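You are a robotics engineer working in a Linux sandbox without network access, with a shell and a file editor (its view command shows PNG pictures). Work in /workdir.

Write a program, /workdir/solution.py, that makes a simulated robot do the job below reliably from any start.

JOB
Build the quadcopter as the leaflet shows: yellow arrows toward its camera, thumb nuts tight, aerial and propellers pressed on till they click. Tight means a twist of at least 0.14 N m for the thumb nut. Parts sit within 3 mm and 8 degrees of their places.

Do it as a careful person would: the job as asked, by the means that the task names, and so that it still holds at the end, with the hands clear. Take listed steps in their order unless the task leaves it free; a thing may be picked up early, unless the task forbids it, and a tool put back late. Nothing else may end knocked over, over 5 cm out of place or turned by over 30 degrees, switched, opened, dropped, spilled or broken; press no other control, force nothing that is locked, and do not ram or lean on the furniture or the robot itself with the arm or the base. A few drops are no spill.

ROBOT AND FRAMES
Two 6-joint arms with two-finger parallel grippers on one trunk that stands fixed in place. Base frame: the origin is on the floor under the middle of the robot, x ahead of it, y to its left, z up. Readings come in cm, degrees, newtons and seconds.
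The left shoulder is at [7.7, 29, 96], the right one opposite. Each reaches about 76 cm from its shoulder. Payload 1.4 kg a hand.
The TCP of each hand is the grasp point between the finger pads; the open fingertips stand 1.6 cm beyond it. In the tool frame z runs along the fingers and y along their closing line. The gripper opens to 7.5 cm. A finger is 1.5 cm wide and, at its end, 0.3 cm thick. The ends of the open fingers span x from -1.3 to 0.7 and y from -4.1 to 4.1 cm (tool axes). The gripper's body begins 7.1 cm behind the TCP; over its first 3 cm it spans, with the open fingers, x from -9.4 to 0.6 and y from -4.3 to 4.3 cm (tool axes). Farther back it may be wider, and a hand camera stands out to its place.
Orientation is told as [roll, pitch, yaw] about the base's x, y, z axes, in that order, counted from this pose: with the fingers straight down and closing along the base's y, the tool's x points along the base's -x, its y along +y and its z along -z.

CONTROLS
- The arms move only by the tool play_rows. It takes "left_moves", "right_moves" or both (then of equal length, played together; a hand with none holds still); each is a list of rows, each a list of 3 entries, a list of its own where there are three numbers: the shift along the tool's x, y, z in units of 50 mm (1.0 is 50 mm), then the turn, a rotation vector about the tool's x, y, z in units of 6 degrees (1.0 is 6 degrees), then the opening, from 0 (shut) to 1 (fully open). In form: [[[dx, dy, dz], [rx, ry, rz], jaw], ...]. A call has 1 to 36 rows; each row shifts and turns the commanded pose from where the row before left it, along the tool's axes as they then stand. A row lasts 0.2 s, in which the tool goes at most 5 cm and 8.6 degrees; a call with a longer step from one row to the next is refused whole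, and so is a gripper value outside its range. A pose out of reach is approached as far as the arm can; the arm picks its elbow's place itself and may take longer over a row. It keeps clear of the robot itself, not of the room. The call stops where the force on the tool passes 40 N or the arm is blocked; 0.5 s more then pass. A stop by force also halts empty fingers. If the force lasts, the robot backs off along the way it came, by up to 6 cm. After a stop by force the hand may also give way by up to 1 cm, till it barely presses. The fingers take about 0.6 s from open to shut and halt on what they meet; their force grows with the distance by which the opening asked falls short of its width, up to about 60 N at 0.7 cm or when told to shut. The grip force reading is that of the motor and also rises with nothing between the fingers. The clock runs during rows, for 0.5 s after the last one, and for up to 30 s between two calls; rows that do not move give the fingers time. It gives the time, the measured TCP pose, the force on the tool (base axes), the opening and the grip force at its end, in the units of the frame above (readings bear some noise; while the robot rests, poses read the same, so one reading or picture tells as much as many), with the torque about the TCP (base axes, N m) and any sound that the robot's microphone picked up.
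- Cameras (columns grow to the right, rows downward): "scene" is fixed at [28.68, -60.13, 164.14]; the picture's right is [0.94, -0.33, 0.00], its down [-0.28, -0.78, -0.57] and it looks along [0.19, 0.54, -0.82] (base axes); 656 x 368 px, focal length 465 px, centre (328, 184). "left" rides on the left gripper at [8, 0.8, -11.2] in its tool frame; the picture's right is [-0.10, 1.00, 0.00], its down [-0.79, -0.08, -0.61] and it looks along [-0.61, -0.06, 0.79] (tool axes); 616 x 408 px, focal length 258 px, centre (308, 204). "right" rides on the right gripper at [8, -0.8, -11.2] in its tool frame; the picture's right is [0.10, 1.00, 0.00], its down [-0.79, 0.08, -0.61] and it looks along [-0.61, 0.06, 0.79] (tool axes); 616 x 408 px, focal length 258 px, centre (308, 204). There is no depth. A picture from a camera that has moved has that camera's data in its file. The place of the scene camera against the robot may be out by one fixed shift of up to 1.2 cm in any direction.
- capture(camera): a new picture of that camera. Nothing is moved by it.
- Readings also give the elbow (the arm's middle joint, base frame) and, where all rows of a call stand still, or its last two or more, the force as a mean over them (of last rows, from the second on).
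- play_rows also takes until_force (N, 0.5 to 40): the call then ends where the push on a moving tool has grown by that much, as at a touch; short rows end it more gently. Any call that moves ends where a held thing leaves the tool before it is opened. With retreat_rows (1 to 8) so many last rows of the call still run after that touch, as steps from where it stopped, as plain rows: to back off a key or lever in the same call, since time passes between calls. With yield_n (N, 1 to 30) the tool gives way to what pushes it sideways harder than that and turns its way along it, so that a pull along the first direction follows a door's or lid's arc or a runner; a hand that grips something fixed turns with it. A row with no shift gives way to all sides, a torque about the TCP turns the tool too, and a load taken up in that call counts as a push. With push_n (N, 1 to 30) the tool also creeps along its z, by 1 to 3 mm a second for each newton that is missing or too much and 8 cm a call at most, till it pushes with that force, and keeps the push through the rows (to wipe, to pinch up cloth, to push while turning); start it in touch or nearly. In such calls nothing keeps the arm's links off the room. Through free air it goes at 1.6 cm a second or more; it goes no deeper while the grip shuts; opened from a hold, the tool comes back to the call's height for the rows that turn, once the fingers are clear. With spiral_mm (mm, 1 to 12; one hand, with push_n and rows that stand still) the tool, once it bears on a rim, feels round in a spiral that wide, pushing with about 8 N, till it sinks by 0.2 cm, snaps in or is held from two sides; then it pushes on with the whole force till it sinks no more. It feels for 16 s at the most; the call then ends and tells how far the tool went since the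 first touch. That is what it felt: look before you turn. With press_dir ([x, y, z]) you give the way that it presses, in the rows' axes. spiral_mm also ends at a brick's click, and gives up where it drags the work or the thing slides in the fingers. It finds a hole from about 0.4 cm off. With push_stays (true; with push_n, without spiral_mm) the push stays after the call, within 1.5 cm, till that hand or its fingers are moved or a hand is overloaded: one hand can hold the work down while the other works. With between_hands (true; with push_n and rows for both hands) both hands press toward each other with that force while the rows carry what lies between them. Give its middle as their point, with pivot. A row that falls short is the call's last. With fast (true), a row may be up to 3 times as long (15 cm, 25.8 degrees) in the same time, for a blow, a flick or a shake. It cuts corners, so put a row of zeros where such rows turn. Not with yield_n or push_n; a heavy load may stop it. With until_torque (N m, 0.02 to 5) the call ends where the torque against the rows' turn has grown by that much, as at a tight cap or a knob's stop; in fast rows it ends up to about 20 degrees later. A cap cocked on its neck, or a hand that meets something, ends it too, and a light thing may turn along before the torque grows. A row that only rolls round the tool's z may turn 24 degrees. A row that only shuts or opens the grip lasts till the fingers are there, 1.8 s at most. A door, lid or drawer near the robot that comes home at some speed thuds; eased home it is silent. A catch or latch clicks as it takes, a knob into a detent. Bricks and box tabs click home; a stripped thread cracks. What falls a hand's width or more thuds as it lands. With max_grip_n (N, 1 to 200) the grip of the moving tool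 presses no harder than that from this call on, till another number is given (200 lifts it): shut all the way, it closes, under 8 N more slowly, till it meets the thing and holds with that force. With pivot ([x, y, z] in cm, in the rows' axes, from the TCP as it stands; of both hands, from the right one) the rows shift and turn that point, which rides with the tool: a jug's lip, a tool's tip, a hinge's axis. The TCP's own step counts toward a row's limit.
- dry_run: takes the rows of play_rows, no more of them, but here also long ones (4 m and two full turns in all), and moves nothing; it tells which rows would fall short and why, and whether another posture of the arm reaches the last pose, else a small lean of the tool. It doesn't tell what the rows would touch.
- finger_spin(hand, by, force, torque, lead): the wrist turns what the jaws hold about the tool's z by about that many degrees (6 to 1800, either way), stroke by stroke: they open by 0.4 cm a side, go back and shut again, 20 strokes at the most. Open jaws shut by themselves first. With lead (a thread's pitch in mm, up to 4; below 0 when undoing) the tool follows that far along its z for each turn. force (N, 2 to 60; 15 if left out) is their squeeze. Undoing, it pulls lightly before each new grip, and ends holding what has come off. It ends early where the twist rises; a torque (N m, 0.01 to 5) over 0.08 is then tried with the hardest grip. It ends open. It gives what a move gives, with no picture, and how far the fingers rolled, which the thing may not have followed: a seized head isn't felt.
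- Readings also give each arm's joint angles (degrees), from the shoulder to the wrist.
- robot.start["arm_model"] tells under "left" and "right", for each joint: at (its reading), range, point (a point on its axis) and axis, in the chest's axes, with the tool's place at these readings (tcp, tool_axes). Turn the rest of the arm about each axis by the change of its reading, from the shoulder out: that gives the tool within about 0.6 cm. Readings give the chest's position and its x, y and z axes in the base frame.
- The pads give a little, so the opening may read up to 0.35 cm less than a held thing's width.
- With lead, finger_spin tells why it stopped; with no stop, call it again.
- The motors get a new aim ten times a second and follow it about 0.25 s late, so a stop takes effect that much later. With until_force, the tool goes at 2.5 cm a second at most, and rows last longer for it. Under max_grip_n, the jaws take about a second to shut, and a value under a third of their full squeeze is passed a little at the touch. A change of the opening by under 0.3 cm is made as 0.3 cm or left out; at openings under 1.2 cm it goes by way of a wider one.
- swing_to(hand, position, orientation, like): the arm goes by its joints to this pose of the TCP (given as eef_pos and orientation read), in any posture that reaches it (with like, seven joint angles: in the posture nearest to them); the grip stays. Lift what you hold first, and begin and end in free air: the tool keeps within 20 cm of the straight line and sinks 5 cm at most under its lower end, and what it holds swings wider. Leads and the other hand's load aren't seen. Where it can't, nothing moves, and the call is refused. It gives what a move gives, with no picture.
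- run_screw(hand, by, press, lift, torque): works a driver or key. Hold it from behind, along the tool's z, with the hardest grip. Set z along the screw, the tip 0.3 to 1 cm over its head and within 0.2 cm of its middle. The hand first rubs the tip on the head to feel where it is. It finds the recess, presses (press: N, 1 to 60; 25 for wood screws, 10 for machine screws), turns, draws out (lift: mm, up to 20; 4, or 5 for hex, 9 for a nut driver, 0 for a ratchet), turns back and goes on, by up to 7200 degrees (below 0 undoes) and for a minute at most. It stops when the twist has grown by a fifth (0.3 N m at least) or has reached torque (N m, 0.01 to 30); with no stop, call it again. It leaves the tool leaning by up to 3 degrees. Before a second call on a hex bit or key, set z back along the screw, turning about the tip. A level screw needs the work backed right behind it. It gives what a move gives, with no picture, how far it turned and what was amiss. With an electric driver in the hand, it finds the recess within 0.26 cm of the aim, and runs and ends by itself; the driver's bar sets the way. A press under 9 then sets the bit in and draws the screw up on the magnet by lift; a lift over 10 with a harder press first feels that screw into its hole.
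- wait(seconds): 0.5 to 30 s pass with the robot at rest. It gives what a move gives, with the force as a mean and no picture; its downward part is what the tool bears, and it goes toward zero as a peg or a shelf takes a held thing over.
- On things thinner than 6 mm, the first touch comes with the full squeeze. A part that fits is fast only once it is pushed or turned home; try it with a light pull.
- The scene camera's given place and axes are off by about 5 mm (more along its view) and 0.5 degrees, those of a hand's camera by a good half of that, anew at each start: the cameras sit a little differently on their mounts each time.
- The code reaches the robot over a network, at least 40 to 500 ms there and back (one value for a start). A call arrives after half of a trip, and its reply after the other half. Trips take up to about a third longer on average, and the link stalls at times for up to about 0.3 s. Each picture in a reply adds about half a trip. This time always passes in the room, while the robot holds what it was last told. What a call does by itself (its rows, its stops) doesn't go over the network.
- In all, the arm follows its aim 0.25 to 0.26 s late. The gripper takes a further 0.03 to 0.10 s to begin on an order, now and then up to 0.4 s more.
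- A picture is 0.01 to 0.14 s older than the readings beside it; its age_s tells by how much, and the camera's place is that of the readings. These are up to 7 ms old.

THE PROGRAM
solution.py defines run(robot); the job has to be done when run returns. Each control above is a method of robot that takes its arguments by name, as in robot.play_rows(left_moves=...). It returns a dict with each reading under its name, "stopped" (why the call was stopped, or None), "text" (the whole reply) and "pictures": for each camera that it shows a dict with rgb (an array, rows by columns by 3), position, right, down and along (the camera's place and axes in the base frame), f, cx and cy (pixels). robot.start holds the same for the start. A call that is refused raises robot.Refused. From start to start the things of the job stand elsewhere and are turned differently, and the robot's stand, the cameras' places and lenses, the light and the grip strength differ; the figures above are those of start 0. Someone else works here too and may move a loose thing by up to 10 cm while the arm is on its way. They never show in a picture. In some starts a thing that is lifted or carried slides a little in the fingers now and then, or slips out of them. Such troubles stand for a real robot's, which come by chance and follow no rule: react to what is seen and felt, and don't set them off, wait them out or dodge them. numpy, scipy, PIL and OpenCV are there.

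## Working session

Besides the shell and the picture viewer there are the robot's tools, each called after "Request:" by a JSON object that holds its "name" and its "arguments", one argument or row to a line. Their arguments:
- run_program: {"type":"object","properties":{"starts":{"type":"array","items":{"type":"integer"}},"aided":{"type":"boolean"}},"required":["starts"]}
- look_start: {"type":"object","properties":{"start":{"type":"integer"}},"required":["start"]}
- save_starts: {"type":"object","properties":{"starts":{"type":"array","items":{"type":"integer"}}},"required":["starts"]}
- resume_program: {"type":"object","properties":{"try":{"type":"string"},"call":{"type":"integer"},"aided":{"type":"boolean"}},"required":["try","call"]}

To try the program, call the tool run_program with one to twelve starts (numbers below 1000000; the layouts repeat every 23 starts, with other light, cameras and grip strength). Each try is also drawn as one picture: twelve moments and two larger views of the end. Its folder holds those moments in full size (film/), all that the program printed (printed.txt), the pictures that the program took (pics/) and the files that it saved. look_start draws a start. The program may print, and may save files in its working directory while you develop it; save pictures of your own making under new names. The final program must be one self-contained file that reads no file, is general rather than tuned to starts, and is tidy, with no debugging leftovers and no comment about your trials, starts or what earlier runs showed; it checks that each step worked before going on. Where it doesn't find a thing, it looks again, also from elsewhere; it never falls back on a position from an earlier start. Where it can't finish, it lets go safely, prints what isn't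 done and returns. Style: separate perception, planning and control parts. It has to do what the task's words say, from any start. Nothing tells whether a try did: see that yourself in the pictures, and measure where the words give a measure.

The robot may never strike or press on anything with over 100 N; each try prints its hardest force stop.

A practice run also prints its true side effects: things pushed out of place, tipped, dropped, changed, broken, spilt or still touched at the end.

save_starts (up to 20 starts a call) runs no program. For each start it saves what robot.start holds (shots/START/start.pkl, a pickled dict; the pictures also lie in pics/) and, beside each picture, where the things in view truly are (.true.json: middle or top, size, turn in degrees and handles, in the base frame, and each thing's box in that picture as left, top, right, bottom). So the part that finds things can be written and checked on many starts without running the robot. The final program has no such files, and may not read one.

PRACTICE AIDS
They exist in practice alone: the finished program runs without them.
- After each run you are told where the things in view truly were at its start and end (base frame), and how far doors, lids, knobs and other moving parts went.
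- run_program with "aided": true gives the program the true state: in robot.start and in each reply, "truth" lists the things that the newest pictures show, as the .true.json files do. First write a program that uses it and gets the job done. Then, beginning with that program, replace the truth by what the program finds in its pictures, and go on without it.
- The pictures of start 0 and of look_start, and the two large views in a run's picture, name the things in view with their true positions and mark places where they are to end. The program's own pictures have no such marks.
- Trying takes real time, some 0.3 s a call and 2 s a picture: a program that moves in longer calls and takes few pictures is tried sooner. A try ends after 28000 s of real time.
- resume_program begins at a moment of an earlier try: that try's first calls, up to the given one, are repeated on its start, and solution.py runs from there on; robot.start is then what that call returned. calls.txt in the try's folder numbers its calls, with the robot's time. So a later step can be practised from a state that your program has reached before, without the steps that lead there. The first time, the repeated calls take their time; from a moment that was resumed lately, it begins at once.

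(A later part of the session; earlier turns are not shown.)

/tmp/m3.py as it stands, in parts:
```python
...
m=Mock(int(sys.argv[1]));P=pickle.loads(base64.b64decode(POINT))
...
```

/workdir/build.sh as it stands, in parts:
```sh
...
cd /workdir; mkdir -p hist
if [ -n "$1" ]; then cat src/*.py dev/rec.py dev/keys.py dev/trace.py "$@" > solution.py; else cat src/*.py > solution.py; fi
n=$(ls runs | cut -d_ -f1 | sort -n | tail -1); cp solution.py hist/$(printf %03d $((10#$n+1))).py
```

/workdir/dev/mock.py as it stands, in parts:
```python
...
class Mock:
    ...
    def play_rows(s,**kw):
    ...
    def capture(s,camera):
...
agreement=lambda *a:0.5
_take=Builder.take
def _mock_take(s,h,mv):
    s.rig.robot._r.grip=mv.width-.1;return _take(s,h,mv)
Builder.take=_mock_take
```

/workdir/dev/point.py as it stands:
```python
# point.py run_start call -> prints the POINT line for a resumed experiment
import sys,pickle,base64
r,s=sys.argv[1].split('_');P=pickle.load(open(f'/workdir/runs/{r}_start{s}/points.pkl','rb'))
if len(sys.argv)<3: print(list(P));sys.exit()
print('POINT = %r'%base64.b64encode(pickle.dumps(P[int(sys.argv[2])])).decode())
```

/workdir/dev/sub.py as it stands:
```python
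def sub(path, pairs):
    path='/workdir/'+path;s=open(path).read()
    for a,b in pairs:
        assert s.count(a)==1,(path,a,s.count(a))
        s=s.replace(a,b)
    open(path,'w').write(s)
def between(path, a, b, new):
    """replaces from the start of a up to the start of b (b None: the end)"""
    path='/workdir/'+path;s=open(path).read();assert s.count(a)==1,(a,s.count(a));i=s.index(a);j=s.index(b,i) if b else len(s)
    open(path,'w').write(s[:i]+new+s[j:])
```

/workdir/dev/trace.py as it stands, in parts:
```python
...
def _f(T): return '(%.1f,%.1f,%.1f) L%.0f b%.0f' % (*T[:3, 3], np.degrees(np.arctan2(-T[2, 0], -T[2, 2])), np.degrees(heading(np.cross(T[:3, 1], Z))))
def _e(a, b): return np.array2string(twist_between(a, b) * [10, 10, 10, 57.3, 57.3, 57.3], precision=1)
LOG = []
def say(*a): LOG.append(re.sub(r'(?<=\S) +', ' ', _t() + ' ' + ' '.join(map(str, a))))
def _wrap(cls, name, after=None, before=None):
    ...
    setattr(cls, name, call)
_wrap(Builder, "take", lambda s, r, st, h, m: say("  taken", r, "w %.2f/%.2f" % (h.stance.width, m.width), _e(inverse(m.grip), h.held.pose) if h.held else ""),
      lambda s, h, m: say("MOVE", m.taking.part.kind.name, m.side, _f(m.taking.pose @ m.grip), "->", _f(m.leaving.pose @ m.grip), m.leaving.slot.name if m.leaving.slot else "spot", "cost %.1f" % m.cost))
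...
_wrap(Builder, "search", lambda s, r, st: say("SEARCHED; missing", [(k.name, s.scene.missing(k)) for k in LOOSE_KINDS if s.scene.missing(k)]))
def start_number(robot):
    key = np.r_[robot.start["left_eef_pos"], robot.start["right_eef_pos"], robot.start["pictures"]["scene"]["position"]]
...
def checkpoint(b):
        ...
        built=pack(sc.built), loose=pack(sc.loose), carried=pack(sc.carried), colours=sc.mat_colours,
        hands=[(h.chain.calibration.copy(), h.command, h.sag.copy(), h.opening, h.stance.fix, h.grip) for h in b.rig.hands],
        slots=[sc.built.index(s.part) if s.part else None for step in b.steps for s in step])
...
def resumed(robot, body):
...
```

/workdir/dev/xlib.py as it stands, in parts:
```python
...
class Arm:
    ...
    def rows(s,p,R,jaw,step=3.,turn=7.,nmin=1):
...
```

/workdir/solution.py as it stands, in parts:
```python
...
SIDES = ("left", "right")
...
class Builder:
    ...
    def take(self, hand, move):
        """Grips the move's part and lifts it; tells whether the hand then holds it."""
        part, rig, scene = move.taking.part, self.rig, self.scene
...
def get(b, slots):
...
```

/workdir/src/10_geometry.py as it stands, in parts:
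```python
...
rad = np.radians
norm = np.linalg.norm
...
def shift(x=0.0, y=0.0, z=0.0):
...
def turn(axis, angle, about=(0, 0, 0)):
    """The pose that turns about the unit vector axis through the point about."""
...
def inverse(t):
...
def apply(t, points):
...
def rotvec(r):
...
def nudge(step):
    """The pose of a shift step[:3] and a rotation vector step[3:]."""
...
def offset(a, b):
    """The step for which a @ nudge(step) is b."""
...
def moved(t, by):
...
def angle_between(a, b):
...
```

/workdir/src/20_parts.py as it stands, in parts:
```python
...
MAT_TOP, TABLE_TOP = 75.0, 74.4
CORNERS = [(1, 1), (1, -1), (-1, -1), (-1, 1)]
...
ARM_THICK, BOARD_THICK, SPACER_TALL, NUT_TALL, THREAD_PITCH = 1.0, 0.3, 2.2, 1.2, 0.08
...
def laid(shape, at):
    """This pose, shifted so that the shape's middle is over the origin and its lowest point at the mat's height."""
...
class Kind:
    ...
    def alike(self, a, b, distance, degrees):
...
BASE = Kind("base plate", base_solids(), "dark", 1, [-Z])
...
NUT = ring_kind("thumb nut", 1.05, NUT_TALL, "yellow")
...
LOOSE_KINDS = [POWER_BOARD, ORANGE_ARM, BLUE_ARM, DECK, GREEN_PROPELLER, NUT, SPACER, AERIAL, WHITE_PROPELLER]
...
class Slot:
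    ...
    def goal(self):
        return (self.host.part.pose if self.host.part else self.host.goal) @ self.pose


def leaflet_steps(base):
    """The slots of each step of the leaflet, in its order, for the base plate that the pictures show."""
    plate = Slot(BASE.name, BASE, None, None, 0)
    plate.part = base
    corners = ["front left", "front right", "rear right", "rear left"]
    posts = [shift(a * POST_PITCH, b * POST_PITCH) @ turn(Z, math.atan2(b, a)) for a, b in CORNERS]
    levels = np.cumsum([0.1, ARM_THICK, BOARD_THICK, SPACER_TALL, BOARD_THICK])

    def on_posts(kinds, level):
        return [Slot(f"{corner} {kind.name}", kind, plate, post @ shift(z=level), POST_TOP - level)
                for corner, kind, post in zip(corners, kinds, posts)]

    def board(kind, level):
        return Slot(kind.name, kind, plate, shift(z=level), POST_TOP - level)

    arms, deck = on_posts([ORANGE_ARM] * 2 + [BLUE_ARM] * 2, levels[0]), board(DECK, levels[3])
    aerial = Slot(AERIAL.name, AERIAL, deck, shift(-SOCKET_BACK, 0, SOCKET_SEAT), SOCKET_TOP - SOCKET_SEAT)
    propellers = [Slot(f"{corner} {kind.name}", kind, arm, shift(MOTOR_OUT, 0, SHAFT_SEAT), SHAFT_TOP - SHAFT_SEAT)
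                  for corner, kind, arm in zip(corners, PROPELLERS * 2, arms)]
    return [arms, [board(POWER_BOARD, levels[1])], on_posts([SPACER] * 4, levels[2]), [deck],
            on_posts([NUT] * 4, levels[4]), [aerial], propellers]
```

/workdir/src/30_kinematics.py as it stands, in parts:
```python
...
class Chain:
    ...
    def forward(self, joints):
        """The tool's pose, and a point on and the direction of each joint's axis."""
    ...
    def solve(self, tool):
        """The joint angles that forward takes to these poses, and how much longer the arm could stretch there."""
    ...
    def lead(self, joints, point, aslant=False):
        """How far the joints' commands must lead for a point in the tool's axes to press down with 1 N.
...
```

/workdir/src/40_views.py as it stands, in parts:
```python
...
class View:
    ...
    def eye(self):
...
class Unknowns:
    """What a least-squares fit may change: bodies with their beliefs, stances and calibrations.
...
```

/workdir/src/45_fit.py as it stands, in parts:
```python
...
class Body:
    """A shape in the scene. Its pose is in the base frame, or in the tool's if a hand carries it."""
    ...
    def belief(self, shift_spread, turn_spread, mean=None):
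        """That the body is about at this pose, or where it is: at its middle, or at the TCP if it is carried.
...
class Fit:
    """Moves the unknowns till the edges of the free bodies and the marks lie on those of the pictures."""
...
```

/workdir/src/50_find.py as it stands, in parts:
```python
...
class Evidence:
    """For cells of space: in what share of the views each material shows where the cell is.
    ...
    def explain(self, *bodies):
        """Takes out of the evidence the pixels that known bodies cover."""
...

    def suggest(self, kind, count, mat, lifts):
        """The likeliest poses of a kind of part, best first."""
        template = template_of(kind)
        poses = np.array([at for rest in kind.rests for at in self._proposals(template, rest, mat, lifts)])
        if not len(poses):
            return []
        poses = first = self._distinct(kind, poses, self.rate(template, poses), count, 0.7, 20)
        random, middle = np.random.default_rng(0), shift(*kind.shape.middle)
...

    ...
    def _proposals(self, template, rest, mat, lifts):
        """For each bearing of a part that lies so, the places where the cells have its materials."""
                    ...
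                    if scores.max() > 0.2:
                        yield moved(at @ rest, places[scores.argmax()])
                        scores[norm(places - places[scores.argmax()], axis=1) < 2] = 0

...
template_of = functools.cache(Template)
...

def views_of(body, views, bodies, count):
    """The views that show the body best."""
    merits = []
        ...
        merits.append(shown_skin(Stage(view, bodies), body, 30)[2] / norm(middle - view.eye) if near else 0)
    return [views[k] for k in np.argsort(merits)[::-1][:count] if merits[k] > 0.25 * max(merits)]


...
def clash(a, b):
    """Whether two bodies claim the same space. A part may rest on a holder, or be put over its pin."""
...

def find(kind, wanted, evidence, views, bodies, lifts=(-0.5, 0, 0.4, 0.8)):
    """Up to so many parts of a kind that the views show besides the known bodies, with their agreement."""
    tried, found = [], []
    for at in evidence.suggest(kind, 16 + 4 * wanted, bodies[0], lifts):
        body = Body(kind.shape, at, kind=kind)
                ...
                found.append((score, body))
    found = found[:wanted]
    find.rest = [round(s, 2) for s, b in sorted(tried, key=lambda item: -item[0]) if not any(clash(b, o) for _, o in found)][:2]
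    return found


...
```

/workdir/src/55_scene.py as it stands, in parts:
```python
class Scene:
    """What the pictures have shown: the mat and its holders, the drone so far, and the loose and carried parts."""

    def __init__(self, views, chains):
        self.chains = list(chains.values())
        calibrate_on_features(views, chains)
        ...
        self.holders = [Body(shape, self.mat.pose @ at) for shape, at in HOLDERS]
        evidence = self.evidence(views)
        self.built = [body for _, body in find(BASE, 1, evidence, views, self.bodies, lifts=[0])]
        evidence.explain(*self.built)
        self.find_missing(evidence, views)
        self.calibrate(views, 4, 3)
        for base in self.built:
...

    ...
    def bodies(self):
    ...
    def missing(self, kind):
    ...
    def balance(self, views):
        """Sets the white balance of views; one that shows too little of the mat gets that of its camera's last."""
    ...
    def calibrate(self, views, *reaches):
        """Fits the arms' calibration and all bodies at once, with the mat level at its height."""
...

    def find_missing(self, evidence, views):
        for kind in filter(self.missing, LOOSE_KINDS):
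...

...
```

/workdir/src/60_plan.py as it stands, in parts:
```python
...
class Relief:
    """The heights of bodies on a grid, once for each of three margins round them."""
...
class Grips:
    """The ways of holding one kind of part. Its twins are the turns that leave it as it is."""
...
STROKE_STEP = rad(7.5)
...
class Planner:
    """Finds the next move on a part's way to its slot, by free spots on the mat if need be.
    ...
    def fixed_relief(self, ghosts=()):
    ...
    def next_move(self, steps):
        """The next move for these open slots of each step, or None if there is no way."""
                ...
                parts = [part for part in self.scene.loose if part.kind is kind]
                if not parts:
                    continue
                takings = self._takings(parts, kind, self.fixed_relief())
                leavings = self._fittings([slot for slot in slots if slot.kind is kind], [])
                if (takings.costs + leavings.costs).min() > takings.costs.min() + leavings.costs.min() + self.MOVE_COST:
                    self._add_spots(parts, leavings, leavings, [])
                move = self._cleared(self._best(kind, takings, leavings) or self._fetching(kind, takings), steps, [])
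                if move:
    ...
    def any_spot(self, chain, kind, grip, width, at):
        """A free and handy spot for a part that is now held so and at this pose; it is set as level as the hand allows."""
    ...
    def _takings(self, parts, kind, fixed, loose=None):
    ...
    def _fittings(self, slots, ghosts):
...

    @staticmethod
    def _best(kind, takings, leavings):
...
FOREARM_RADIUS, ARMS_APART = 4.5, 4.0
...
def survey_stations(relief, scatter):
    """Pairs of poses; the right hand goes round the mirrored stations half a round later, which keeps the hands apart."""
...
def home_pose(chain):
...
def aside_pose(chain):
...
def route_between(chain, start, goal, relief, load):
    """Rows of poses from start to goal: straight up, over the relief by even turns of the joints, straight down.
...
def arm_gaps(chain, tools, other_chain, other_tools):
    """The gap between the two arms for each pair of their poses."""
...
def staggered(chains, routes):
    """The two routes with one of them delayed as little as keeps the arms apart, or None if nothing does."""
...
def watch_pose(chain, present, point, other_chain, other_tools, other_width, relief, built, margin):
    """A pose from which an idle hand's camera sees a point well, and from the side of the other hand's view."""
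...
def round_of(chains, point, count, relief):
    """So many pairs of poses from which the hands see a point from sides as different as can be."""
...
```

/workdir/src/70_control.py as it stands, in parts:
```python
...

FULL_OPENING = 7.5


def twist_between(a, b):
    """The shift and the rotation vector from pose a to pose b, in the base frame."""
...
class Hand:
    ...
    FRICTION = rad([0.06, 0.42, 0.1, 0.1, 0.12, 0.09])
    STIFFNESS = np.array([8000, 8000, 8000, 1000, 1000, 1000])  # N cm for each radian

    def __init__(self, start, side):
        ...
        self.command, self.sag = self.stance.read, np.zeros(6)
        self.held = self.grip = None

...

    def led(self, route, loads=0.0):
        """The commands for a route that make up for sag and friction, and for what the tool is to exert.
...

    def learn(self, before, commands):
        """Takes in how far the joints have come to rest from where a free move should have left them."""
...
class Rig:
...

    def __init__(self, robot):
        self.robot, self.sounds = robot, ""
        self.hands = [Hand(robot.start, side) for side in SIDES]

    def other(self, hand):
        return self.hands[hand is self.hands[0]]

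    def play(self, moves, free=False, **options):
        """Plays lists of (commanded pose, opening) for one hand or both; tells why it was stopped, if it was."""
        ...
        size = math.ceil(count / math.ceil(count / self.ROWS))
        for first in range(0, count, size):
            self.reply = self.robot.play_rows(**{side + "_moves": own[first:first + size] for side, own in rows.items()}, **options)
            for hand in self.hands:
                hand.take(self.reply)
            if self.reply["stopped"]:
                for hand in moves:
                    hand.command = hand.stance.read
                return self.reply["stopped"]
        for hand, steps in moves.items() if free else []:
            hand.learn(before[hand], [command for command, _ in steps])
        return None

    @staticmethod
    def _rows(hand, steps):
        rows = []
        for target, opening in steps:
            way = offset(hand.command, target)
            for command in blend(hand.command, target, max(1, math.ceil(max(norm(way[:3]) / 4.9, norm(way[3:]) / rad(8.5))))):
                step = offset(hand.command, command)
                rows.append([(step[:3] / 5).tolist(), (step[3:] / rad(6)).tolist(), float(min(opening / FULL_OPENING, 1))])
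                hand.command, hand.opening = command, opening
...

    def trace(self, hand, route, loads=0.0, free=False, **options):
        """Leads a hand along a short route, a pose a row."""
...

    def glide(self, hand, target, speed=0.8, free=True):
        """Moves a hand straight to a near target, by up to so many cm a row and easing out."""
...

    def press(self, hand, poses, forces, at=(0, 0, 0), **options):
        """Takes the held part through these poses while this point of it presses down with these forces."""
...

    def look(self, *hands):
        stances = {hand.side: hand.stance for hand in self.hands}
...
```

```bash
cd /workdir; python3 - <<'E'
exec(open('/workdir/dev/sub.py').read())
sub('src/60_plan.py',[("""                takings = self._takings(parts, kind, self.fixed_relief())
                leavings = self._fittings([slot for slot in slots if slot.kind is kind], [])
""","""                takings = self._takings(parts, kind, self.fixed_relief())
                leavings = self._fittings([slot for slot in slots if slot.kind is kind], [])
                if np.isinf(takings.costs.min() + leavings.costs.min()):
                    continue
"""),("""                if not parts:
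                    continue
""","")])
F='src/50_find.py'
sub(F,[
("""    def suggest(self, kind, count, mat, lifts):
        \"\"\"The likeliest poses of a kind of part, best first.\"\"\"
        template = template_of(kind)
        poses = np.array([at for rest in kind.rests for at in self._proposals(template, rest, mat, lifts)])
        if not len(poses):
            return []
""","""    def suggest(self, kind, count, mat, lifts, tilts):
        \"\"\"The likeliest poses of a kind of part that lies at one of these heights and tilts, best first.\"\"\"
        template = template_of(kind)
        rests = [laid(kind.shape, tilt @ rest) for rest in kind.rests for tilt in tilts]
        proposals = sorted((item for rest in rests for item in self._proposals(template, rest, mat, lifts)), key=lambda item: -item[0])
        poses = np.array([at for _, at in proposals[:6000]])
        if not len(poses):
            return []
"""),
("yield moved(at @ rest, places[scores.argmax()])","yield scores.max(), moved(at @ rest, places[scores.argmax()])"),
("""def find(kind, wanted, evidence, views, bodies, lifts=(-0.5, 0, 0.4, 0.8)):
    \"\"\"Up to so many parts of a kind that the views show besides the known bodies, with their agreement.\"\"\"""",
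"""def find(kind, wanted, evidence, views, bodies, lifts=(-0.5, 0, 0.4, 0.8), tilts=(np.eye(4),)):
    \"\"\"Up to so many parts of a kind that the views show besides the known bodies.\"\"\""""),
("bodies[0], lifts):","bodies[0], lifts, tilts):"),
("""    found = found[:wanted]
    find.rest = [round(s, 2) for s, b in sorted(tried, key=lambda item: -item[0]) if not any(clash(b, o) for _, o in found)][:2]
    return found
""","""    return [body for _, body in found[:wanted]]
"""),
("""def views_of(body, views, bodies, count):
    \"\"\"The views that show the body best.\"\"\"""","""def views_of(body, views, bodies, count, least=0.0):
    \"\"\"The views that show the body best; the merit of one is the share that it shows, over the distance.\"\"\""""),
("if merits[k] > 0.25 * max(merits)]","if merits[k] > max(0.25 * max(merits), least)]"),
])
S='src/55_scene.py'
between(S,"        evidence = self.evidence(views)\n","        self.calibrate(views, 4, 3)","""        evidence = self.evidence(views)
        self.built = find(BASE, 1, evidence, views, self.bodies, lifts=[0])
        evidence.explain(*self.built)
        self.find_missing(evidence, views)
""")
between(S,"    def find_missing(",None,'''    def find_missing(self, evidence, views, *ways_of_lying):
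        for kind in filter(self.missing, LOOSE_KINDS):
            for part in find(kind, self.missing(kind), evidence, views, self.bodies, *ways_of_lying):
                self.loose.append(part)
                evidence.explain(part)

    def review(self, views):
        """Fits the loose parts that these views show well, and forgets those that they don't bear out."""
        for part in list(self.loose):
            best = views_of(part, views, self.bodies, 4, 1 / 60)
            if len(best) > 1 and self.refit(part, best, 0.3) < self.DOUBTFUL:
                self.loose.remove(part)

    def search(self, views):
        """Looks for the missing parts as they may lie on and round the mat."""
        self.review(views)
        self.find_missing(self.evidence(views), views)

    def search_near(self, views, place):
        """Looks for the missing parts round a place, where they may also lie aslant or on the drone."""
        self.review(views)
        top = max(apply(body.pose, body.shape.high)[2] for body in self.built) if norm(place - self.built[0].middle) < 25 else MAT_TOP + 1.6
        evidence = Evidence(views, (*place[:2] - 18, MAT_TOP - 0.2), (*place[:2] + 18, top + 4))
        evidence.explain(*self.bodies[1:])
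        tilts = [np.eye(4), *(turn(axis, rad(22)) for axis in (X, -X, Y, -Y))]
        self.find_missing(evidence, views, np.arange(-0.5, min(top - MAT_TOP, 7.2), 0.45), tilts)

    def best_fit(self, part, poses, views, shift_spread, turn_spread):
        """Fits a part from each of these poses and keeps the fit that agrees best; tells how well that is."""
        fits = []
        for part.pose in poses:
            Fit(views, self.bodies, Unknowns({part: part.belief(shift_spread, turn_spread)}, [], [])).run(round(4 + 25 * np.max(shift_spread)), 7, 4)
            fits.append((agreement(part, views, self.bodies), part.pose))
        score, part.pose = max(fits, key=lambda fit: fit[0])
        return score

    def refit(self, part, views, spread):
        """Fits a lying part that is about so far from where it is believed to be; tells how well it agrees."""
        before, spreads = part.pose, ((spread, spread, 0.1), (3, 3, 40 * spread / part.shape.radius))
        score = self.best_fit(part, [before], views, *spreads)
        if score < self.CONVINCING:
            around = [moved(before, 1.5 * spread * np.array([a, b, 0])) for a, b in CORNERS]
            score = self.best_fit(part, [part.pose, *around], views, *spreads)
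        return score

    def measure(self, beliefs, views, *reaches):
        """Fits parts together with the stances of the arms, by the drone as it stands; tells how well each agrees."""
        stances = [stance for view in views for stance in view.stances.values()]
        Fit(views, self.bodies, Unknowns(beliefs, stances, []), self.built).run(*reaches)
        return [agreement(part, views, self.bodies) for part in beliefs]

    def find_in_hand(self, part, views):
        """Fits a carried part that may have slid or swung far between the pads; tells how well it agrees."""
        pads = np.array([0, 0, 0.9])
        slides = [shift(x, 0, z) for x, z in ((0, 0), (0.6, 0), (-0.6, 0), (0, 0.6))]
        swings = turn(Y, rad([10, -10, 20, -20, 35, -35, 55, -55, 80, -80]), pads)
        spins = [] if part.kind.is_round else turn(part.pose[:3, 2], rad([12, -12, 30, -30]), pads)
        return self.best_fit(part, np.array([*slides, *swings, *spins]) @ part.pose, views, (0.3, 0.06, 0.3), (3, 8, 3))
''')
sub(S,[('''loose and carried parts."""

''','''loose and carried parts."""
    DOUBTFUL, CONVINCING = 0.12, 0.22

''')])
C='src/70_control.py'
between(C,"FULL_OPENING = 7.5","def twist_between",'''class Dropped(Exception):
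    """The part that a hand held has left its fingers."""


''')
sub(C,[("    STIFFNESS = np.array([8000, 8000, 8000, 1000, 1000, 1000])  # N cm for each radian\n","")])
between(C,"    def led(","    def learn(",'''    def led(self, route, forces=0.0, aslant=False):
        """The commands for a route that make up for sag and friction, and press the held part down with these forces."""
        commands = self.commands_for(route)
        joints, sense, senses = self.chain.solve(commands)[0], np.zeros(6), []
        for step in np.diff(joints, axis=0, prepend=[self.chain.solve(self.stance.read)[0]]):
            sense = np.clip(sense + step / (0.2 * self.FRICTION), -1, 1)
            senses.append(sense)
        ahead = joints + self.sag + np.array(senses) * self.FRICTION
        if self.held:
            ahead += np.reshape(forces, (-1, 1)) * self.chain.lead(joints, self.held.pose[:3, 3], aslant)
        return self.chain.forward(ahead)[0] @ inverse(self.chain.forward(joints)[0]) @ commands

    def twist_about(self, point):
        """The torque in N m on the hand about the upright axis through a point."""
        return (self.moment + np.cross(self.tool[:3, 3] - point, self.force) / 100)[2]

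''')
between(C,"    def __init__(self, robot):\n        self.robot, self.sounds","    def other(",'''    def __init__(self, robot):
        self.robot, self.heard = robot, ""
        self.hands = [Hand(robot.start, side) for side in SIDES]

    def hand(self, side):
        return self.hands[SIDES.index(side)]

''')
between(C,"        for first in range(0, count, size):","    @staticmethod",'''        for first in range(0, count, size):
            reply = self.robot.play_rows(**{side + "_moves": own[first:first + size] for side, own in rows.items()}, **options)
            self._take(reply, moves)
            if reply["stopped"]:
                return reply["stopped"]
        for hand, steps in moves.items() if free else []:
            hand.learn(before[hand], [command for command, _ in steps])
        return None

    def _take(self, reply, moving):
        self.heard += str(reply.get("heard", ""))
        for hand in self.hands:
            hand.take(reply)
            if hand in moving and reply["stopped"]:
                hand.command = hand.stance.read
        for hand in self.hands:
            if hand.held and ("left the tool" in str(reply["stopped"]) or hand.stance.width < 0.3 * hand.held_width):
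                raise Dropped(hand)

''')
between(C,"    def trace(","    def glide(",'''    def trace(self, hand, route, opening=None, free=False, **options):
        """Leads a hand along a short route, a pose a row; given an opening, the fingers go there first."""
        first = [] if opening is None else [(hand.command, opening)]
        opening = hand.opening if opening is None else opening
        return self.play({hand: first + [(command, opening) for command in hand.led(np.array(route))]}, free, **options)

''')
between(C,"    def press(","    def look(",'''    def press(self, hand, poses, forces, aslant=False):
        """Takes the held part through these poses while it presses down with these forces."""
        return self.play({hand: [(command, 0) for command in hand.led(np.array(poses) @ inverse(hand.held.pose), forces, aslant)]})

    def shut(self, hand):
        self.play({hand: [(hand.command, 0)] * 4}, max_grip_n=200)

    def open(self, hand, opening):
        self.play({hand: [(hand.command, opening)]})

''')
sub(C,[("self.held = self.grip = None","self.held = self.grip = self.held_width = None")])
E
cat > src/80_job.py <<'E'


# ========================================================================= control: handling parts

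class Handler:
    """Moves the hands about, looks with them, and takes parts up and puts them down."""
    HOVER = 3.0

    def __init__(self, robot):
        self.rig = Rig(robot)
        self.scene = self.planner = None

    def relief(self):
        return self.planner.fixed_relief(self.scene.loose) if self.planner else Relief([])

    def travel(self, hand, goal, opening, other_goal=None):
        """Takes a hand to a pose through free air, and the other one to its goal or out of the way; tells if it is there."""
        other = self.rig.other(hand)
        for _ in range(2):
            routes = self._routes(hand, goal, other_goal)
            if routes is None:
                return False
            moves = {hand: (routes[0], opening)} | ({other: (routes[1], FULL_OPENING)} if np.ptp(routes[1], axis=0).any() else {})
            if not self.rig.follow(moves):
                break
        return norm(hand.tool[:3, 3] - goal[:3, 3]) < 2.5

    def _routes(self, hand, goal, other_goal):
        """Routes of equal length for both hands, by way of poses at the sides if they would come too near."""
        other, relief = self.rig.other(hand), self.relief()

        def route(own, start, end):
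            load = apply(own.held.pose, own.held.shape.cloud) if own.held else np.zeros((0, 3))
            return start[None] if start is end else route_between(own.chain, start, end, relief, load)

        if other_goal is None:
            roomy = arm_gaps(hand.chain, route(hand, hand.tool, goal), other.chain, other.tool[None]).min() > 3 * ARMS_APART
            other_goal = other.tool if roomy else home_pose(other.chain)
        for by_way_of in ([], [(hand.tool, aside_pose(other.chain))], [(aside_pose(hand.chain), aside_pose(other.chain))]):
            stops = [(hand.tool, other.tool), *by_way_of, (goal, other_goal)]
            legs = [staggered([hand.chain, other.chain], [route(hand, a[0], b[0]), route(other, a[1], b[1])])
                    for a, b in zip(stops, stops[1:])]
            if all(legs):
                return [np.concatenate(own) for own in zip(*legs)]
        return None

    def go_home(self):
        left, right = self.rig.hands
        self.travel(left, home_pose(left.chain), FULL_OPENING, home_pose(right.chain))

    def look(self, *hands):
        views = self.rig.look(*hands)
        if self.scene:
            self.scene.balance(views)
        return views

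    def look_from(self, stations):
        """Pictures from both hands at each of these pairs of poses."""
        views, (left, right) = [], self.rig.hands
        for left_goal, right_goal in stations:
            self.travel(left, left_goal, FULL_OPENING, right_goal)
            views += self.look(left, right)
        return views

    def survey(self, scatter):
        return self.look_from(survey_stations(self.relief(), scatter))

    def look_round(self, place, count):
        return self.look_from(round_of(self.scene.chains, place, count, self.relief()))

    def search(self, place=None):
        """Looks for missing parts: round the place where one was lost, then over the whole mat, then on the drone."""
        scene = self.scene
        if place is not None:
            place = np.r_[place[:2], MAT_TOP + 1]
            scene.search_near(self.look_round(place, 3), place)
        if place is None or any(map(scene.missing, LOOSE_KINDS)):
            scene.search(self.survey(1))
        if any(map(scene.missing, LOOSE_KINDS)):
            scene.search_near(self.look_round(scene.built[0].middle, 4), scene.built[0].middle)

    def lose(self, part):
        self.scene.loose.remove(part)
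        self.search(part.middle)

    def take(self, hand, move):
        """Grips the move's part and lifts it; tells whether the hand then holds it."""
        part, rig, scene = move.taking.part, self.rig, self.scene
        grasp = inverse(part.pose) @ move.taking.pose @ move.grip
        if not self._come_over(hand, part, grasp, move.taking.opening):
            return False
        rig.settle(hand, moved(part.pose @ grasp, 1.4 * Z), 0.25 * (move.taking.opening - move.width), 0.5, 2)
        rig.glide(hand, moved(part.pose @ grasp, 0.1 * Z), 0.5)
        rig.settle(hand, part.pose @ grasp, 0.12, 0.13, 3)
        miss = offset(hand.tool, part.pose @ grasp) * [1, 0, 1, 0, 1, 0]
        if norm(miss[:3]) < 0.6:
            rig.shut(hand)
        if hand.opening or abs(hand.stance.width - move.width + 0.1) > 0.35:
            part.failures += 1
            rig.open(hand, move.taking.opening)
            rig.glide(hand, moved(hand.tool, self.HOVER * Z))
            if part.failures % 2 == 0 or scene.refit(part, self.look(hand), 0.35) < scene.DOUBTFUL:
                self.lose(part)
            return False
        scene.loose.remove(part)
        hand.held = Body(part.shape, nudge(miss) @ inverse(move.grip), hand.side, part.kind)
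        hand.grip, hand.held_width = move.grip, hand.stance.width
        scene.carried.append(hand.held)
        rig.glide(hand, moved(hand.tool, self.HOVER * Z), 1.2)
        self.check_hold(hand)
        return True

    def _come_over(self, hand, part, grasp, opening):
        """Brings the open hand over a part; tells whether its camera finds the part as it was planned for."""
        expected, views = part.pose, []
        if not self.travel(hand, moved(part.pose @ grasp, self.HOVER * Z), opening):
            part.failures += 1
            return False
        views += self.look(hand)
        if self.scene.refit(part, views, 0.35) < self.scene.DOUBTFUL:
            self.lose(part)
            return False
        if not part.kind.alike(part.pose, expected, 0.7, 8):
            part.failures += 1
            return False
        self.rig.glide(hand, moved(part.pose @ grasp, 1.6 * Z))
        views += self.look(hand)
        self.scene.refit(part, views, 0.15)
        return True

    def check_hold(self, hand):
        """Measures with the hand's own camera how its part lies in the fingers."""
        views, scene = self.look(hand), self.scene
        Fit(views, scene.bodies, Unknowns({hand.held: hand.hold_belief(0.2)}, [], [])).run(10, 6, 3)
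        if agreement(hand.held, views, scene.bodies) < scene.CONVINCING:
            scene.find_in_hand(hand.held, views)

    def adapted(self, hand, leaving, grip):
        """The way of leaving the held part that was planned for this grip, or another one if it has slid far."""
        slide = offset(np.eye(4), hand.held.pose @ grip)
        if norm(slide[:3]) < 0.35 and norm(slide[3:]) < rad(7):
            return leaving
        return self.planner.adapted(hand.chain, hand.held, hand.held_width, leaving)

    def release(self, hand):
        """Forgets the hold on a part; returns the part as it was last held."""
        part = Body(hand.held.shape, hand.part_pose, kind=hand.held.kind)
        self.scene.carried.remove(hand.held)
        hand.held = None
        return part

    def let_go(self, hand, play):
        """Opens the fingers and lifts the hand off the part, which it returns."""
        part = self.release(hand)
        self.rig.trace(hand, [hand.tool])
        self.rig.open(hand, hand.held_width + 0.1 + 2 * play)
        self.rig.glide(hand, moved(hand.tool, self.HOVER * Z))
        return part

    def put_down(self, hand, leaving):
        self.travel(hand, moved(leaving.pose @ inverse(hand.held.pose), self.HOVER * Z), 0)
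        grip = inverse(hand.held.pose)
        self.check_hold(hand)
        planned, leaving = leaving, self.adapted(hand, leaving, grip) or leaving
        tool = leaving.pose @ inverse(hand.held.pose)
        if leaving is not planned:
            self.travel(hand, moved(tool, self.HOVER * Z), 0)
        self.rig.glide(hand, moved(tool, 0.5 * Z))
        self.rig.settle(hand, moved(tool, 0.05 * Z), 0.25, 0.12, 2)
        part = self.let_go(hand, Grips.PLAY)
        part.pose = leaving.rest
        self.scene.loose.append(part)
        if self.scene.refit(part, self.look(hand), 0.4) < self.scene.DOUBTFUL:
            self.lose(part)

    def set_aside(self, hand):
        leaving = self.planner.any_spot(hand.chain, hand.held.kind, inverse(hand.held.pose), hand.held_width, hand.part_pose)
        self.put_down(hand, leaving)


# =========================================================================== control: fitting parts

class Fitter(Handler):
    """Puts held parts into their slots, and makes them fast."""
    NUT_GRIP, NUT_TWIST, NUT_LIFT = 26, 0.17, 1.4

    def fit(self, hand, leaving):
        """Fits the held part in its slot, or else sets it aside."""
        slot, grip = leaving.slot, hand.grip
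        for attempt in range(3):
            leaving, grip = self.adapted(hand, leaving, grip), inverse(hand.held.pose)
            if leaving is None or leaving.slot is None:
                break
            seat = Seat(slot, inverse(slot.goal) @ leaving.pose)
            if not self.bring(hand, seat, 3 + 3 * attempt) or self.adapted(hand, leaving, grip) is not leaving and attempt < 2:
                continue
            if self.engage(hand, seat) and (self.click_home if slot.kind.push else self.lower)(hand, seat):
                self.leave(hand, seat)
                return
            self.rig.trace(hand, [hand.tool])
            self.rig.glide(hand, moved(seat.pose, (slot.entry + 1.5) * Z) @ inverse(hand.held.pose), free=False)
        self.set_aside(hand)

    def watched(self, hand, tools, opening, point, margin):
        """Takes a hand to the first of these poses, and the other one to where its camera looks on."""
        other = self.rig.other(hand)
        watch = watch_pose(other.chain, other.tool, point, hand.chain, tools, hand.stance.width, self.relief(), self.scene.built, margin)
        return self.travel(hand, tools[0], opening, watch)

    def align(self, hand, seat, spread):
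        """Measures with both cameras how the held part lies in the hand and stands to the part that is to bear it."""
        views, scene, host = self.look(*self.rig.hands), self.scene, seat.slot.host.part
        hosts = {} if host.kind is BASE else {host: host.belief(0.03, 0.5)}
        score = scene.measure({hand.held: hand.hold_belief(spread)} | hosts, views, round(3 + 30 * spread), 5, 3)[0]
        if score < scene.CONVINCING:
            scene.find_in_hand(hand.held, views)
            score = scene.measure({hand.held: hand.hold_belief(spread)} | hosts, views, 5, 3)[0]
        return score > scene.DOUBTFUL / 2

    def bring(self, hand, seat, margin):
        """Takes the held part to just over its slot; tells whether both cameras then show it there."""
        entry = seat.slot.entry
        tools = moved(seat.pose @ inverse(hand.held.pose), np.array([entry + 2.2, 0, entry + 5])[:, None] * Z)
        if not self.watched(hand, tools, 0, apply(seat.pose, entry * Z), margin):
            return False
        self.rig.glide(hand, moved(tools[1], (entry + 1.2) * Z))
        return self.align(hand, seat, 0.25)

    def engage(self, hand, seat):
        """Sets the held part on its post or into its socket; tells whether it has gone in."""
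        rig, entry = self.rig, seat.slot.entry
        for attempt in range(3):
            rig.glide(hand, seat.raised(entry + 0.4) @ inverse(hand.held.pose))
            self.align(hand, seat, 0.1)
            for aside in [0] + [0.15 * np.exp(1j * (attempt + 2.1 * k)) for k in range(3 * bool(attempt))]:
                mouth = moved(seat.raised(entry), [aside.real, aside.imag, 0])
                rig.settle(hand, moved(mouth, 0.25 * Z) @ inverse(hand.held.pose), 0.07, 0.15, 2)
                rig.press(hand, moved(mouth, np.array([0.1, 0, 0, 0, 0])[:, None] * Z), [0, 0, 1, 2, 3])
                if self.screw_on(hand, seat) if seat.slot.kind is NUT else seat.height_of(hand.part_pose) < entry - min(0.35, entry / 3):
                    return True
                rig.press(hand, moved(mouth, np.array([0, 0.2, 0.3])[:, None] * Z), 0)
        return False

    def holds_fast(self, hand):
        """Whether the held part stays where it is under a light pull."""
        before = hand.part_pose
        self.rig.press(hand, moved(before, np.array([0, 0.3, 0.6, 0.8, 0.8])[:, None] * Z), 0)
        fast = hand.part_pose[2, 3] - before[2, 3] < 0.4
        self.rig.press(hand, [before] * 2, 0)
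        return fast

    def screw_on(self, hand, seat):
        """Gives the held nut its first turn on the post; tells whether the thread has taken it."""
        at = seat.raised(seat.height_of(hand.part_pose))
        self.rig.press(hand, at @ turn(Z, -rad([5, 10, 15, 20, 20, 20])), [3, 3, 3, 3, 1, 0])
        return self.holds_fast(hand)

    def lower(self, hand, seat):
        """Slides the held part down to its seat, and wriggles it where it hangs; tells whether it has come there."""
        if seat.slot.kind is NUT:
            return True
        for force in (2, 3, 4, 5):
            height = seat.height_of(hand.part_pose)
            heights = np.r_[np.arange(height, 0.8, -0.5), np.arange(min(height, 0.8), 0, -0.25), 0, 0]
            self.rig.press(hand, seat.raised(heights), np.r_[np.full(len(heights) - 1, force - 2), force])
            self.align(hand, seat, 0.15)
            height = seat.height_of(hand.part_pose)
            if height < 0.2:
                return True
            phases = np.linspace(0, 4 * np.pi, 21)
            wriggle = turn(Z, rad(5) * np.sin(phases / 2)) @ turn(X, rad(2) * np.sin(phases)) @ turn(Y, rad(2) * np.sin(1.5 * phases))
            self.rig.press(hand, seat.raised(height) @ wriggle, np.minimum(np.arange(len(phases)) - 2, force))
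        return False

    def click_home(self, hand, seat):
        """Presses the held part on, harder each time, till it clicks; tells whether it is then fast."""
        kind, at = seat.slot.kind, seat.raised(seat.height_of(hand.part_pose))
        for force in kind.push * np.array([1, 1.15, 1.3, 1.4]):
            self.rig.heard = ""
            self.rig.press(hand, [at] * 12, force * np.array([0.3, 0.55, 0.75, 0.9, 1, 1, 1, 0.75, 0.5, 0.25, 0, 0]), kind in PROPELLERS)
            if "snap" in self.rig.heard or "click" in self.rig.heard:
                break
        return self.holds_fast(hand)

    def leave(self, hand, seat):
        """Lets the part go; it counts as fitted if the cameras then show it in its place."""
        slot, scene = seat.slot, self.scene
        part = self.let_go(hand, Grips.LEAST_PLAY)
        scene.built.append(part)
        views = self.look(*self.rig.hands)
        if scene.measure({part: part.belief(0.2, 3)}, views, 10, 5, 3)[0] < scene.CONVINCING:
            scene.best_fit(part, [part.pose, *seat.raised(np.linspace(0, slot.entry, 6))], views, 0.2, 4)
        slot.part = part
        self.confirm([slot], views)

    def confirm(self, slots, views):
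        """Takes the parts of these slots for loose ones again if the views don't show them in their places."""
        for slot in slots:
            part = slot.part
            shown = agreement(part, views, self.scene.bodies) > self.scene.DOUBTFUL / 2
            if not (shown and slot.holds(part.pose)):
                slot.part = None
                self.scene.built.remove(part)
                self.scene.loose.append(part)
                if not shown:
                    self.lose(part)

    def tighten(self, slot):
        """Turns a nut down its post stroke by stroke; tells whether it has come to its seat and resists the twist."""
        nut, seat = slot.part, Seat(slot, np.eye(4))
        side, tools = self.planner.stroke(nut, seat.pose)
        hand, opening, twists = self.rig.hand(side), 2 * nut.shape.high[0] + 2 * Grips.LEAST_PLAY, []
        advance = THREAD_PITCH * (len(tools) - 1) * STROKE_STEP / (2 * np.pi)
        back = moved(tools[::-1], self.NUT_LIFT * np.minimum(np.arange(1, len(tools) + 1) / 3, 1)[:, None] * Z)
        swept = np.concatenate([moved(tools[:1], (slot.entry + self.HOVER) * Z), tools[::2]])
        if not self.watched(hand, swept, opening, nut.middle, 4):
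            return False
        for _ in range(math.ceil(1.6 * slot.entry / advance / 8)):
            self.rig.glide(hand, moved(back[-1], slot.entry * Z))
            self.scene.measure({nut: nut.belief((0.02, 0.02, 0.15), 0.5)}, self.look(*self.rig.hands), 6, 3)
            for _ in range(8):
                height = max(seat.height_of(nut.pose), 0)
                twists.append(self.stroke(hand, moved(tools, height * Z), nut))
                nut.pose = moved(nut.pose, -min(advance, height) * Z)
                self.rig.trace(hand, moved(back, height * Z), opening, free=True)
                if height < 0.15 and len(twists) > 1 and min(twists[-2:]) > self.NUT_TWIST + np.percentile(twists, 30):
                    return True
        return False

    def stroke(self, hand, tools, nut):
        """Sets the open fingers round a nut and turns it; tells the twist that it bears at the end."""
        self.rig.glide(hand, tools[0], 0.6)
        self.rig.settle(hand, tools[0], 0.2, 0.2, 2)
        self.rig.trace(hand, [*tools[1:], tools[-1], tools[-1]], 0, max_grip_n=self.NUT_GRIP)
        return hand.twist_about(nut.middle)


# ================================================================================= control: the job

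class Builder(Fitter):
    """Goes through the leaflet step by step, and looks each step over before the next."""
    MOST_MOVES, MOST_SEARCHES = 90, 3

    def __init__(self, robot):
        super().__init__(robot)
        self.steps = []

    def begin(self):
        """Surveys the table; tells whether the base plate is found."""
        for scatter in (0, 1, 1):
            self.scene = Scene(self.survey(scatter), {hand.side: hand.chain for hand in self.rig.hands})
            if self.scene.built:
                self.planner, self.steps = Planner(self.scene), leaflet_steps(self.scene.built[0])
                if any(map(self.scene.missing, LOOSE_KINDS)):
                    self.search()
                return True
        return False

    def open_steps(self):
        return [slots for slots in ([slot for slot in step if not slot.part] for step in self.steps) if slots]

    def carry_out(self, move):
        hand, slot = self.rig.hand(move.side), move.leaving.slot
        try:
            if self.take(hand, move):
                if slot:
                    self.fit(hand, move.leaving)
                else:
                    self.put_down(hand, self.adapted(hand, move.leaving, move.grip) or move.leaving)
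        except Dropped:
            place = self.release(hand).middle
            self.search(place)
        if slot and slot.part and slot.kind is NUT:
            self.tighten(slot)

    def advance(self):
        move = self.planner.next_move(self.open_steps())
        if move:
            self.carry_out(move)
        return bool(move)
E
python3 - <<'E'
exec(open('/workdir/dev/sub.py').read())
sub('src/20_parts.py',[('''@ self.pose


def leaflet_steps''','''@ self.pose

    def holds(self, at):
        """Whether a part at this pose sits in the slot; a nut may still have to be turned down."""
        miss = inverse(self.goal) @ at
        if self.kind.is_round or self.kind.push:
            miss = min(miss @ self.kind.symmetries, key=lambda twin: -twin[2, 2])
            turned = angle_between(miss[:3, 2], Z)
        else:
            turned = norm(rotvec(miss))
        return norm(miss[:2, 3]) < 0.25 and -0.25 < miss[2, 3] < (self.entry if self.kind is NUT else 0.25) and turned < rad(6)


class Seat:
    """A slot with the spin that its part is given; it follows what the pictures show of the part that bears it."""

    def __init__(self, slot, spin):
        self.slot, self.spin = slot, spin

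    @property
    def pose(self):
        return self.slot.goal @ self.spin

    def raised(self, height):
        return self.pose @ shift(z=height)

    def height_of(self, at):
        return at[2, 3] - self.pose[2, 3]


def leaflet_steps''')])
E
cat > dev/trace_new.py <<'E'
E
python3 - <<'E'
exec(open('/workdir/dev/sub.py').read())
between('dev/trace.py','_wrap(Builder, "take"','def start_number','''_wrap(Handler, "take", lambda s, r, st, h, m: say("  taken", r, "w %.2f/%.2f" % (h.stance.width, m.width), _e(inverse(m.grip), h.held.pose) if h.held else ""),
      lambda s, h, m: say("MOVE", m.taking.part.kind.name, m.side, _f(m.taking.pose @ m.grip), "->", _f(m.leaving.pose @ m.grip), m.leaving.slot.name if m.leaving.slot else "spot", "cost %.1f" % m.cost))
_wrap(Rig, "press", lambda s, r, st, h, P, f, *a, **k: say("      press", len(P), "%.0f" % np.max(f), "part", _e(P[-1], h.part_pose), "F", h.force, (r or "")[:60]))
_wrap(Scene, "refit", lambda s, r, st, p, v, sp: (sp != 0.3 or r < 0.25) and say("    refit", p.kind.name, "%.2f" % r, _e(st, p.pose)), lambda s, p, v, sp: p.pose)
_wrap(Scene, "find_in_hand", lambda s, r, st, p, v: say("  in hand", "%.2f" % r, _e(st, p.pose)), lambda s, p, v: p.pose)
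_wrap(Scene, "measure", lambda s, r, st, b, v, *re: say("    measure", np.array(r), *[_e(a, p.pose) for a, p in zip(st, b)], "fix", *[_e(np.eye(4), x.stance.fix) for x in v[:2]]), lambda s, b, v, *re: [p.pose for p in b])
_wrap(Rig, "glide", lambda s, r, st, h, t, *a, **k: say("      glide", st, "miss", _e(t, h.tool), "F", h.force, (r or "")[:60]), lambda s, h, t, *a, **k: _e(h.tool, t))
def _told(s, reply, moving):
    s.reply = reply
    for l in reply["text"].splitlines():
        if l.split(":")[0].replace("left", "").replace("right", "").strip() not in ("clock", "_eef_pos", "_orientation", "_ft_force", "_moment", "_width", "_gripper_force", "_joint angles", "_elbow", "_mean force", "chest position", "chest axes", "joints allow a turn about the tool's z of", "truth") and "stops so far" not in l: say("  !!", l[:200])
_wrap(Rig, "_take", None, _told)
_wrap(Handler, "travel", lambda s, r, st, h, g, *a: say("    travel" if r else "  !! travel", h.side, r, _e(g, h.tool), "other", _f(s.rig.other(h).tool)) if s.scene else None)
_wrap(Handler, "adapted", lambda s, r, st, h, l, g: r is not l and say("  ADAPTED", _e(inverse(g), h.held.pose), r and (r.slot.name if r.slot else "spot"), r and _f(r.pose @ inverse(h.held.pose))))
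_wrap(Handler, "set_aside", None, lambda s, h: say("  SET ASIDE"))
_wrap(Handler, "lose", None, lambda s, p: say("  LOST", p.kind.name, p.middle))
_wrap(Fitter, "engage", lambda s, r, st, h, l: say("  engaged", r))
_wrap(Fitter, "holds_fast", lambda s, r, st, h: say("  fast", r))
_wrap(Fitter, "lower", lambda s, r, st, h, l: say("  lowered", r, _e(l.pose, h.part_pose)))
_wrap(Fitter, "stroke", lambda s, r, st, h, t, n: say("     stroke %.3f w %.2f g %.0f z %.2f" % (r, h.stance.width, s.rig.reply[h.side + "_gripper_force"], n.pose[2, 3]), "F", h.force, *[(t["yaw"], t["foot_top_z"][0]) for t in truth(s, "nut") if norm(t["centre"] - n.middle) < 3][-1:]))
_wrap(Fitter, "tighten", lambda s, r, st, slot: say("TIGHT", slot.name, r, _e(slot.goal, slot.part.pose) if slot.part else ""))
_wrap(Fitter, "leave", lambda s, r, st, h, l: say("FITTED" if l.slot.part else "NOT IN PLACE", l.slot.name, _e(l.pose, (l.slot.part or s.scene.loose[-1]).pose)))
_loose = lambda s, *a: list(s.loose)
def _searched(s, r, st, v, *a): say("  SEARCHED", *a, "gone", [p.kind.name for p in st if p not in s.loose], "found", [(p.kind.name, p.middle, round(p.pose[2, 2], 2), round(agreement(p, views_of(p, v, s.bodies, 6), s.bodies), 2)) for p in s.loose if p not in st], "missing", [(k.name, s.missing(k)) for k in LOOSE_KINDS if s.missing(k)])
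_wrap(Scene, "search", _searched, _loose); _wrap(Scene, "search_near", _searched, _loose)
def truth(b, name):
    out = []
    for n, kw, d in b.rig.robot.log[-3:]:
        out += [t for t in d.get("truth", []) if name in t["name"] and t["centre"][2] > 78.5 and t not in out]
    return out
''')
sub('dev/trace.py',[("h.stance.fix, h.grip) for h","h.stance.fix, h.grip) for h")])
E
cat > dev/x_nut.py <<'E'
def until(b, slots):
    for _ in range(5):
        if slots[0].part: return
        b.carry_out(b.planner.next_move([slots]))
_tighten = Fitter.tighten
def _watch(s, r, st, h, t, n): s.rig.robot.capture(camera=h.side) if s.spy else None
_wrap(Fitter, "stroke", _watch)
def harder(b, slot):
    nut = slot.part; side, tools = b.planner.stroke(nut, slot.goal); hand = b.rig.hand(side)
    back = moved(tools[::-1], 1.4 * np.minimum(np.arange(1, len(tools) + 1) / 3, 1)[:, None] * Z)
    b.spy = True
    for g in (26, 26, 34, 34, 42, 42, 50, 50, 200, 200, 200):
        b.NUT_GRIP = g; b.stroke(hand, tools, nut); say("TRUTH", g, [(t["yaw"], t["foot_top_z"]) for t in truth(b, "nut") if norm(t["centre"] - nut.middle) < 3])
        b.rig.trace(hand, back, 2.62, free=True)
    b.NUT_GRIP = 26; b.spy = False
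def _turn_test(b, hand, seat):
    if seat.slot.kind in PROPELLERS:
        at = hand.part_pose
        b.rig.press(hand, at @ turn(Z, rad([4, 8, 12, 15, 15, 15])), 0); say("TURN", hand.twist_about(at[:3, 3]), _e(at, hand.part_pose))
        b.rig.press(hand, at @ turn(Z, rad([10, 5, 5])), 0)
_wrap(Fitter, "leave", lambda s, r, st, h, l: say("TRUTH", truth(s, l.slot.kind.name.split()[-1])), _turn_test)
def run(robot):
    def body(b):
        b.spy = False
        for f in (lambda: until(b, b.steps[6][2:3]), lambda: until(b, b.steps[5]), lambda: until(b, b.steps[4][2:3]), lambda: harder(b, b.steps[4][2])):
            try: f()
            except Exception:
                LOG.append(traceback.format_exc())
                if any(h.held for h in b.rig.hands): break
    resumed(robot, body)
E
python3 - <<'E'
# the checkpoint was made with the old model: same origins, so poses carry over
E
python3 dev/point.py 012_1 521 > /tmp/pt.py; ./build.sh /tmp/pt.py dev/x_nut.py; sed -i "s/^Builder.take=_mock_take/Builder.take=_mock_take/; s/_take=Builder.take/_take=Handler.take/" dev/mock.py; timeout 900 python3 /tmp/m3.py 1 v | cut -c1-170 | grep -v "glide\|press\|stroke" | tail -50
```

```text
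2362.9 #1631 fast False
2372.3 #1637 fast False
2382.8 #1644 fast False
2385.6 #1648 measure [0.5] [ 0. 0. -0. 0. 0. 0.] fix [0. 0. 0. 0. 0. 0.] [0. 0. 0. 0. 0. 0.]
2394.9 #1654 fast False
2405.4 #1661 fast False
2414.6 #1667 fast False
2425.1 #1674 fast False
2426.8 #1675 engaged False
2431.3 #1678 travel right True [-0.2 -0. -0. 0. 0. -0. ] other (48.0,17.1,81.8) L13 b22
2432.6 #1681 measure [0.5] [ 0. 0. -0. 0. 0. 0.] fix [0. 0. 0. 0. 0. 0.] [0. 0. 0. 0. 0. 0.]
2434.2 #1684 measure [0.5] [ 0. 0. -0. 0. 0. 0.] fix [0. 0. 0. 0. 0. 0.] [0. 0. 0. 0. 0. 0.]
2443.7 #1690 fast False
2446.5 #1694 measure [0.5] [ 0. 0. -0. 0. 0. 0.] fix [0. 0. 0. 0. 0. 0.] [0. 0. 0. 0. 0. 0.]
2455.6 #1700 fast False
2466.1 #1707 fast False
2475.3 #1713 fast False
2485.8 #1720 fast False
2488.6 #1724 measure [0.5] [ 0. 0. -0. 0. 0. 0.] fix [0. 0. 0. 0. 0. 0.] [0. 0. 0. 0. 0. 0.]
2497.9 #1730 fast False
2508.4 #1737 fast False
2517.6 #1743 fast False
2528.1 #1750 fast False
2529.8 #1751 engaged False
2534.7 #1754 travel right True [-0.2 -0. -0. 0. 0. -0. ] other (44.0,40.0,96.0) L15 b-0
2536.0 #1757 measure [0.5] [-0. 0. -0. 0. 0. 0.] fix [0. 0. 0. 0. 0. 0.] [0. 0. 0. 0. 0. 0.]
2537.6 #1760 measure [0.5] [-0. 0. -0. 0. 0. 0.] fix [0. 0. 0. 0. 0. 0.] [0. 0. 0. 0. 0. 0.]
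2547.1 #1766 fast False
2549.9 #1770 measure [0.5] [ 0. 0. -0. 0. 0. 0.] fix [0. 0. 0. 0. 0. 0.] [0. 0. 0. 0. 0. 0.]
2559.0 #1776 fast False
2569.5 #1783 fast False
2578.7 #1789 fast False
2589.2 #1796 fast False
2592.0 #1800 measure [0.5] [-0. 0. -0. 0. 0. 0.] fix [0. 0. 0. 0. 0. 0.] [0. 0. 0. 0. 0. 0.]
2601.3 #1806 fast False
2611.8 #1813 fast False
2621.0 #1819 fast False
2631.5 #1826 fast False
2633.2 #1827 engaged False
2635.4 #1829 SET ASIDE
2638.7 #1830 travel right True [-0.1 0. -0.1 0. 0. -0. ] other (44.0,40.0,96.0) L15 b-0
2645.3 #1837 refit thumb nut 0.50 [0. 0. 0. 0. 0. 0.]
Traceback (most recent call last):
  File "<string>", line 2691, in body
  File "<string>", line 2690, in <lambda>
  File "<string>", line 2678, in harder
  File "<string>", line 2581, in call
  File 
['Traceback (most recent call last):\n  File "<string>", line 2691, in body\n  File "<string>", line 2690, in <lambda>\n  File "<string>", line 2678, in harder\n  File "<
2667.149999999978 []
```

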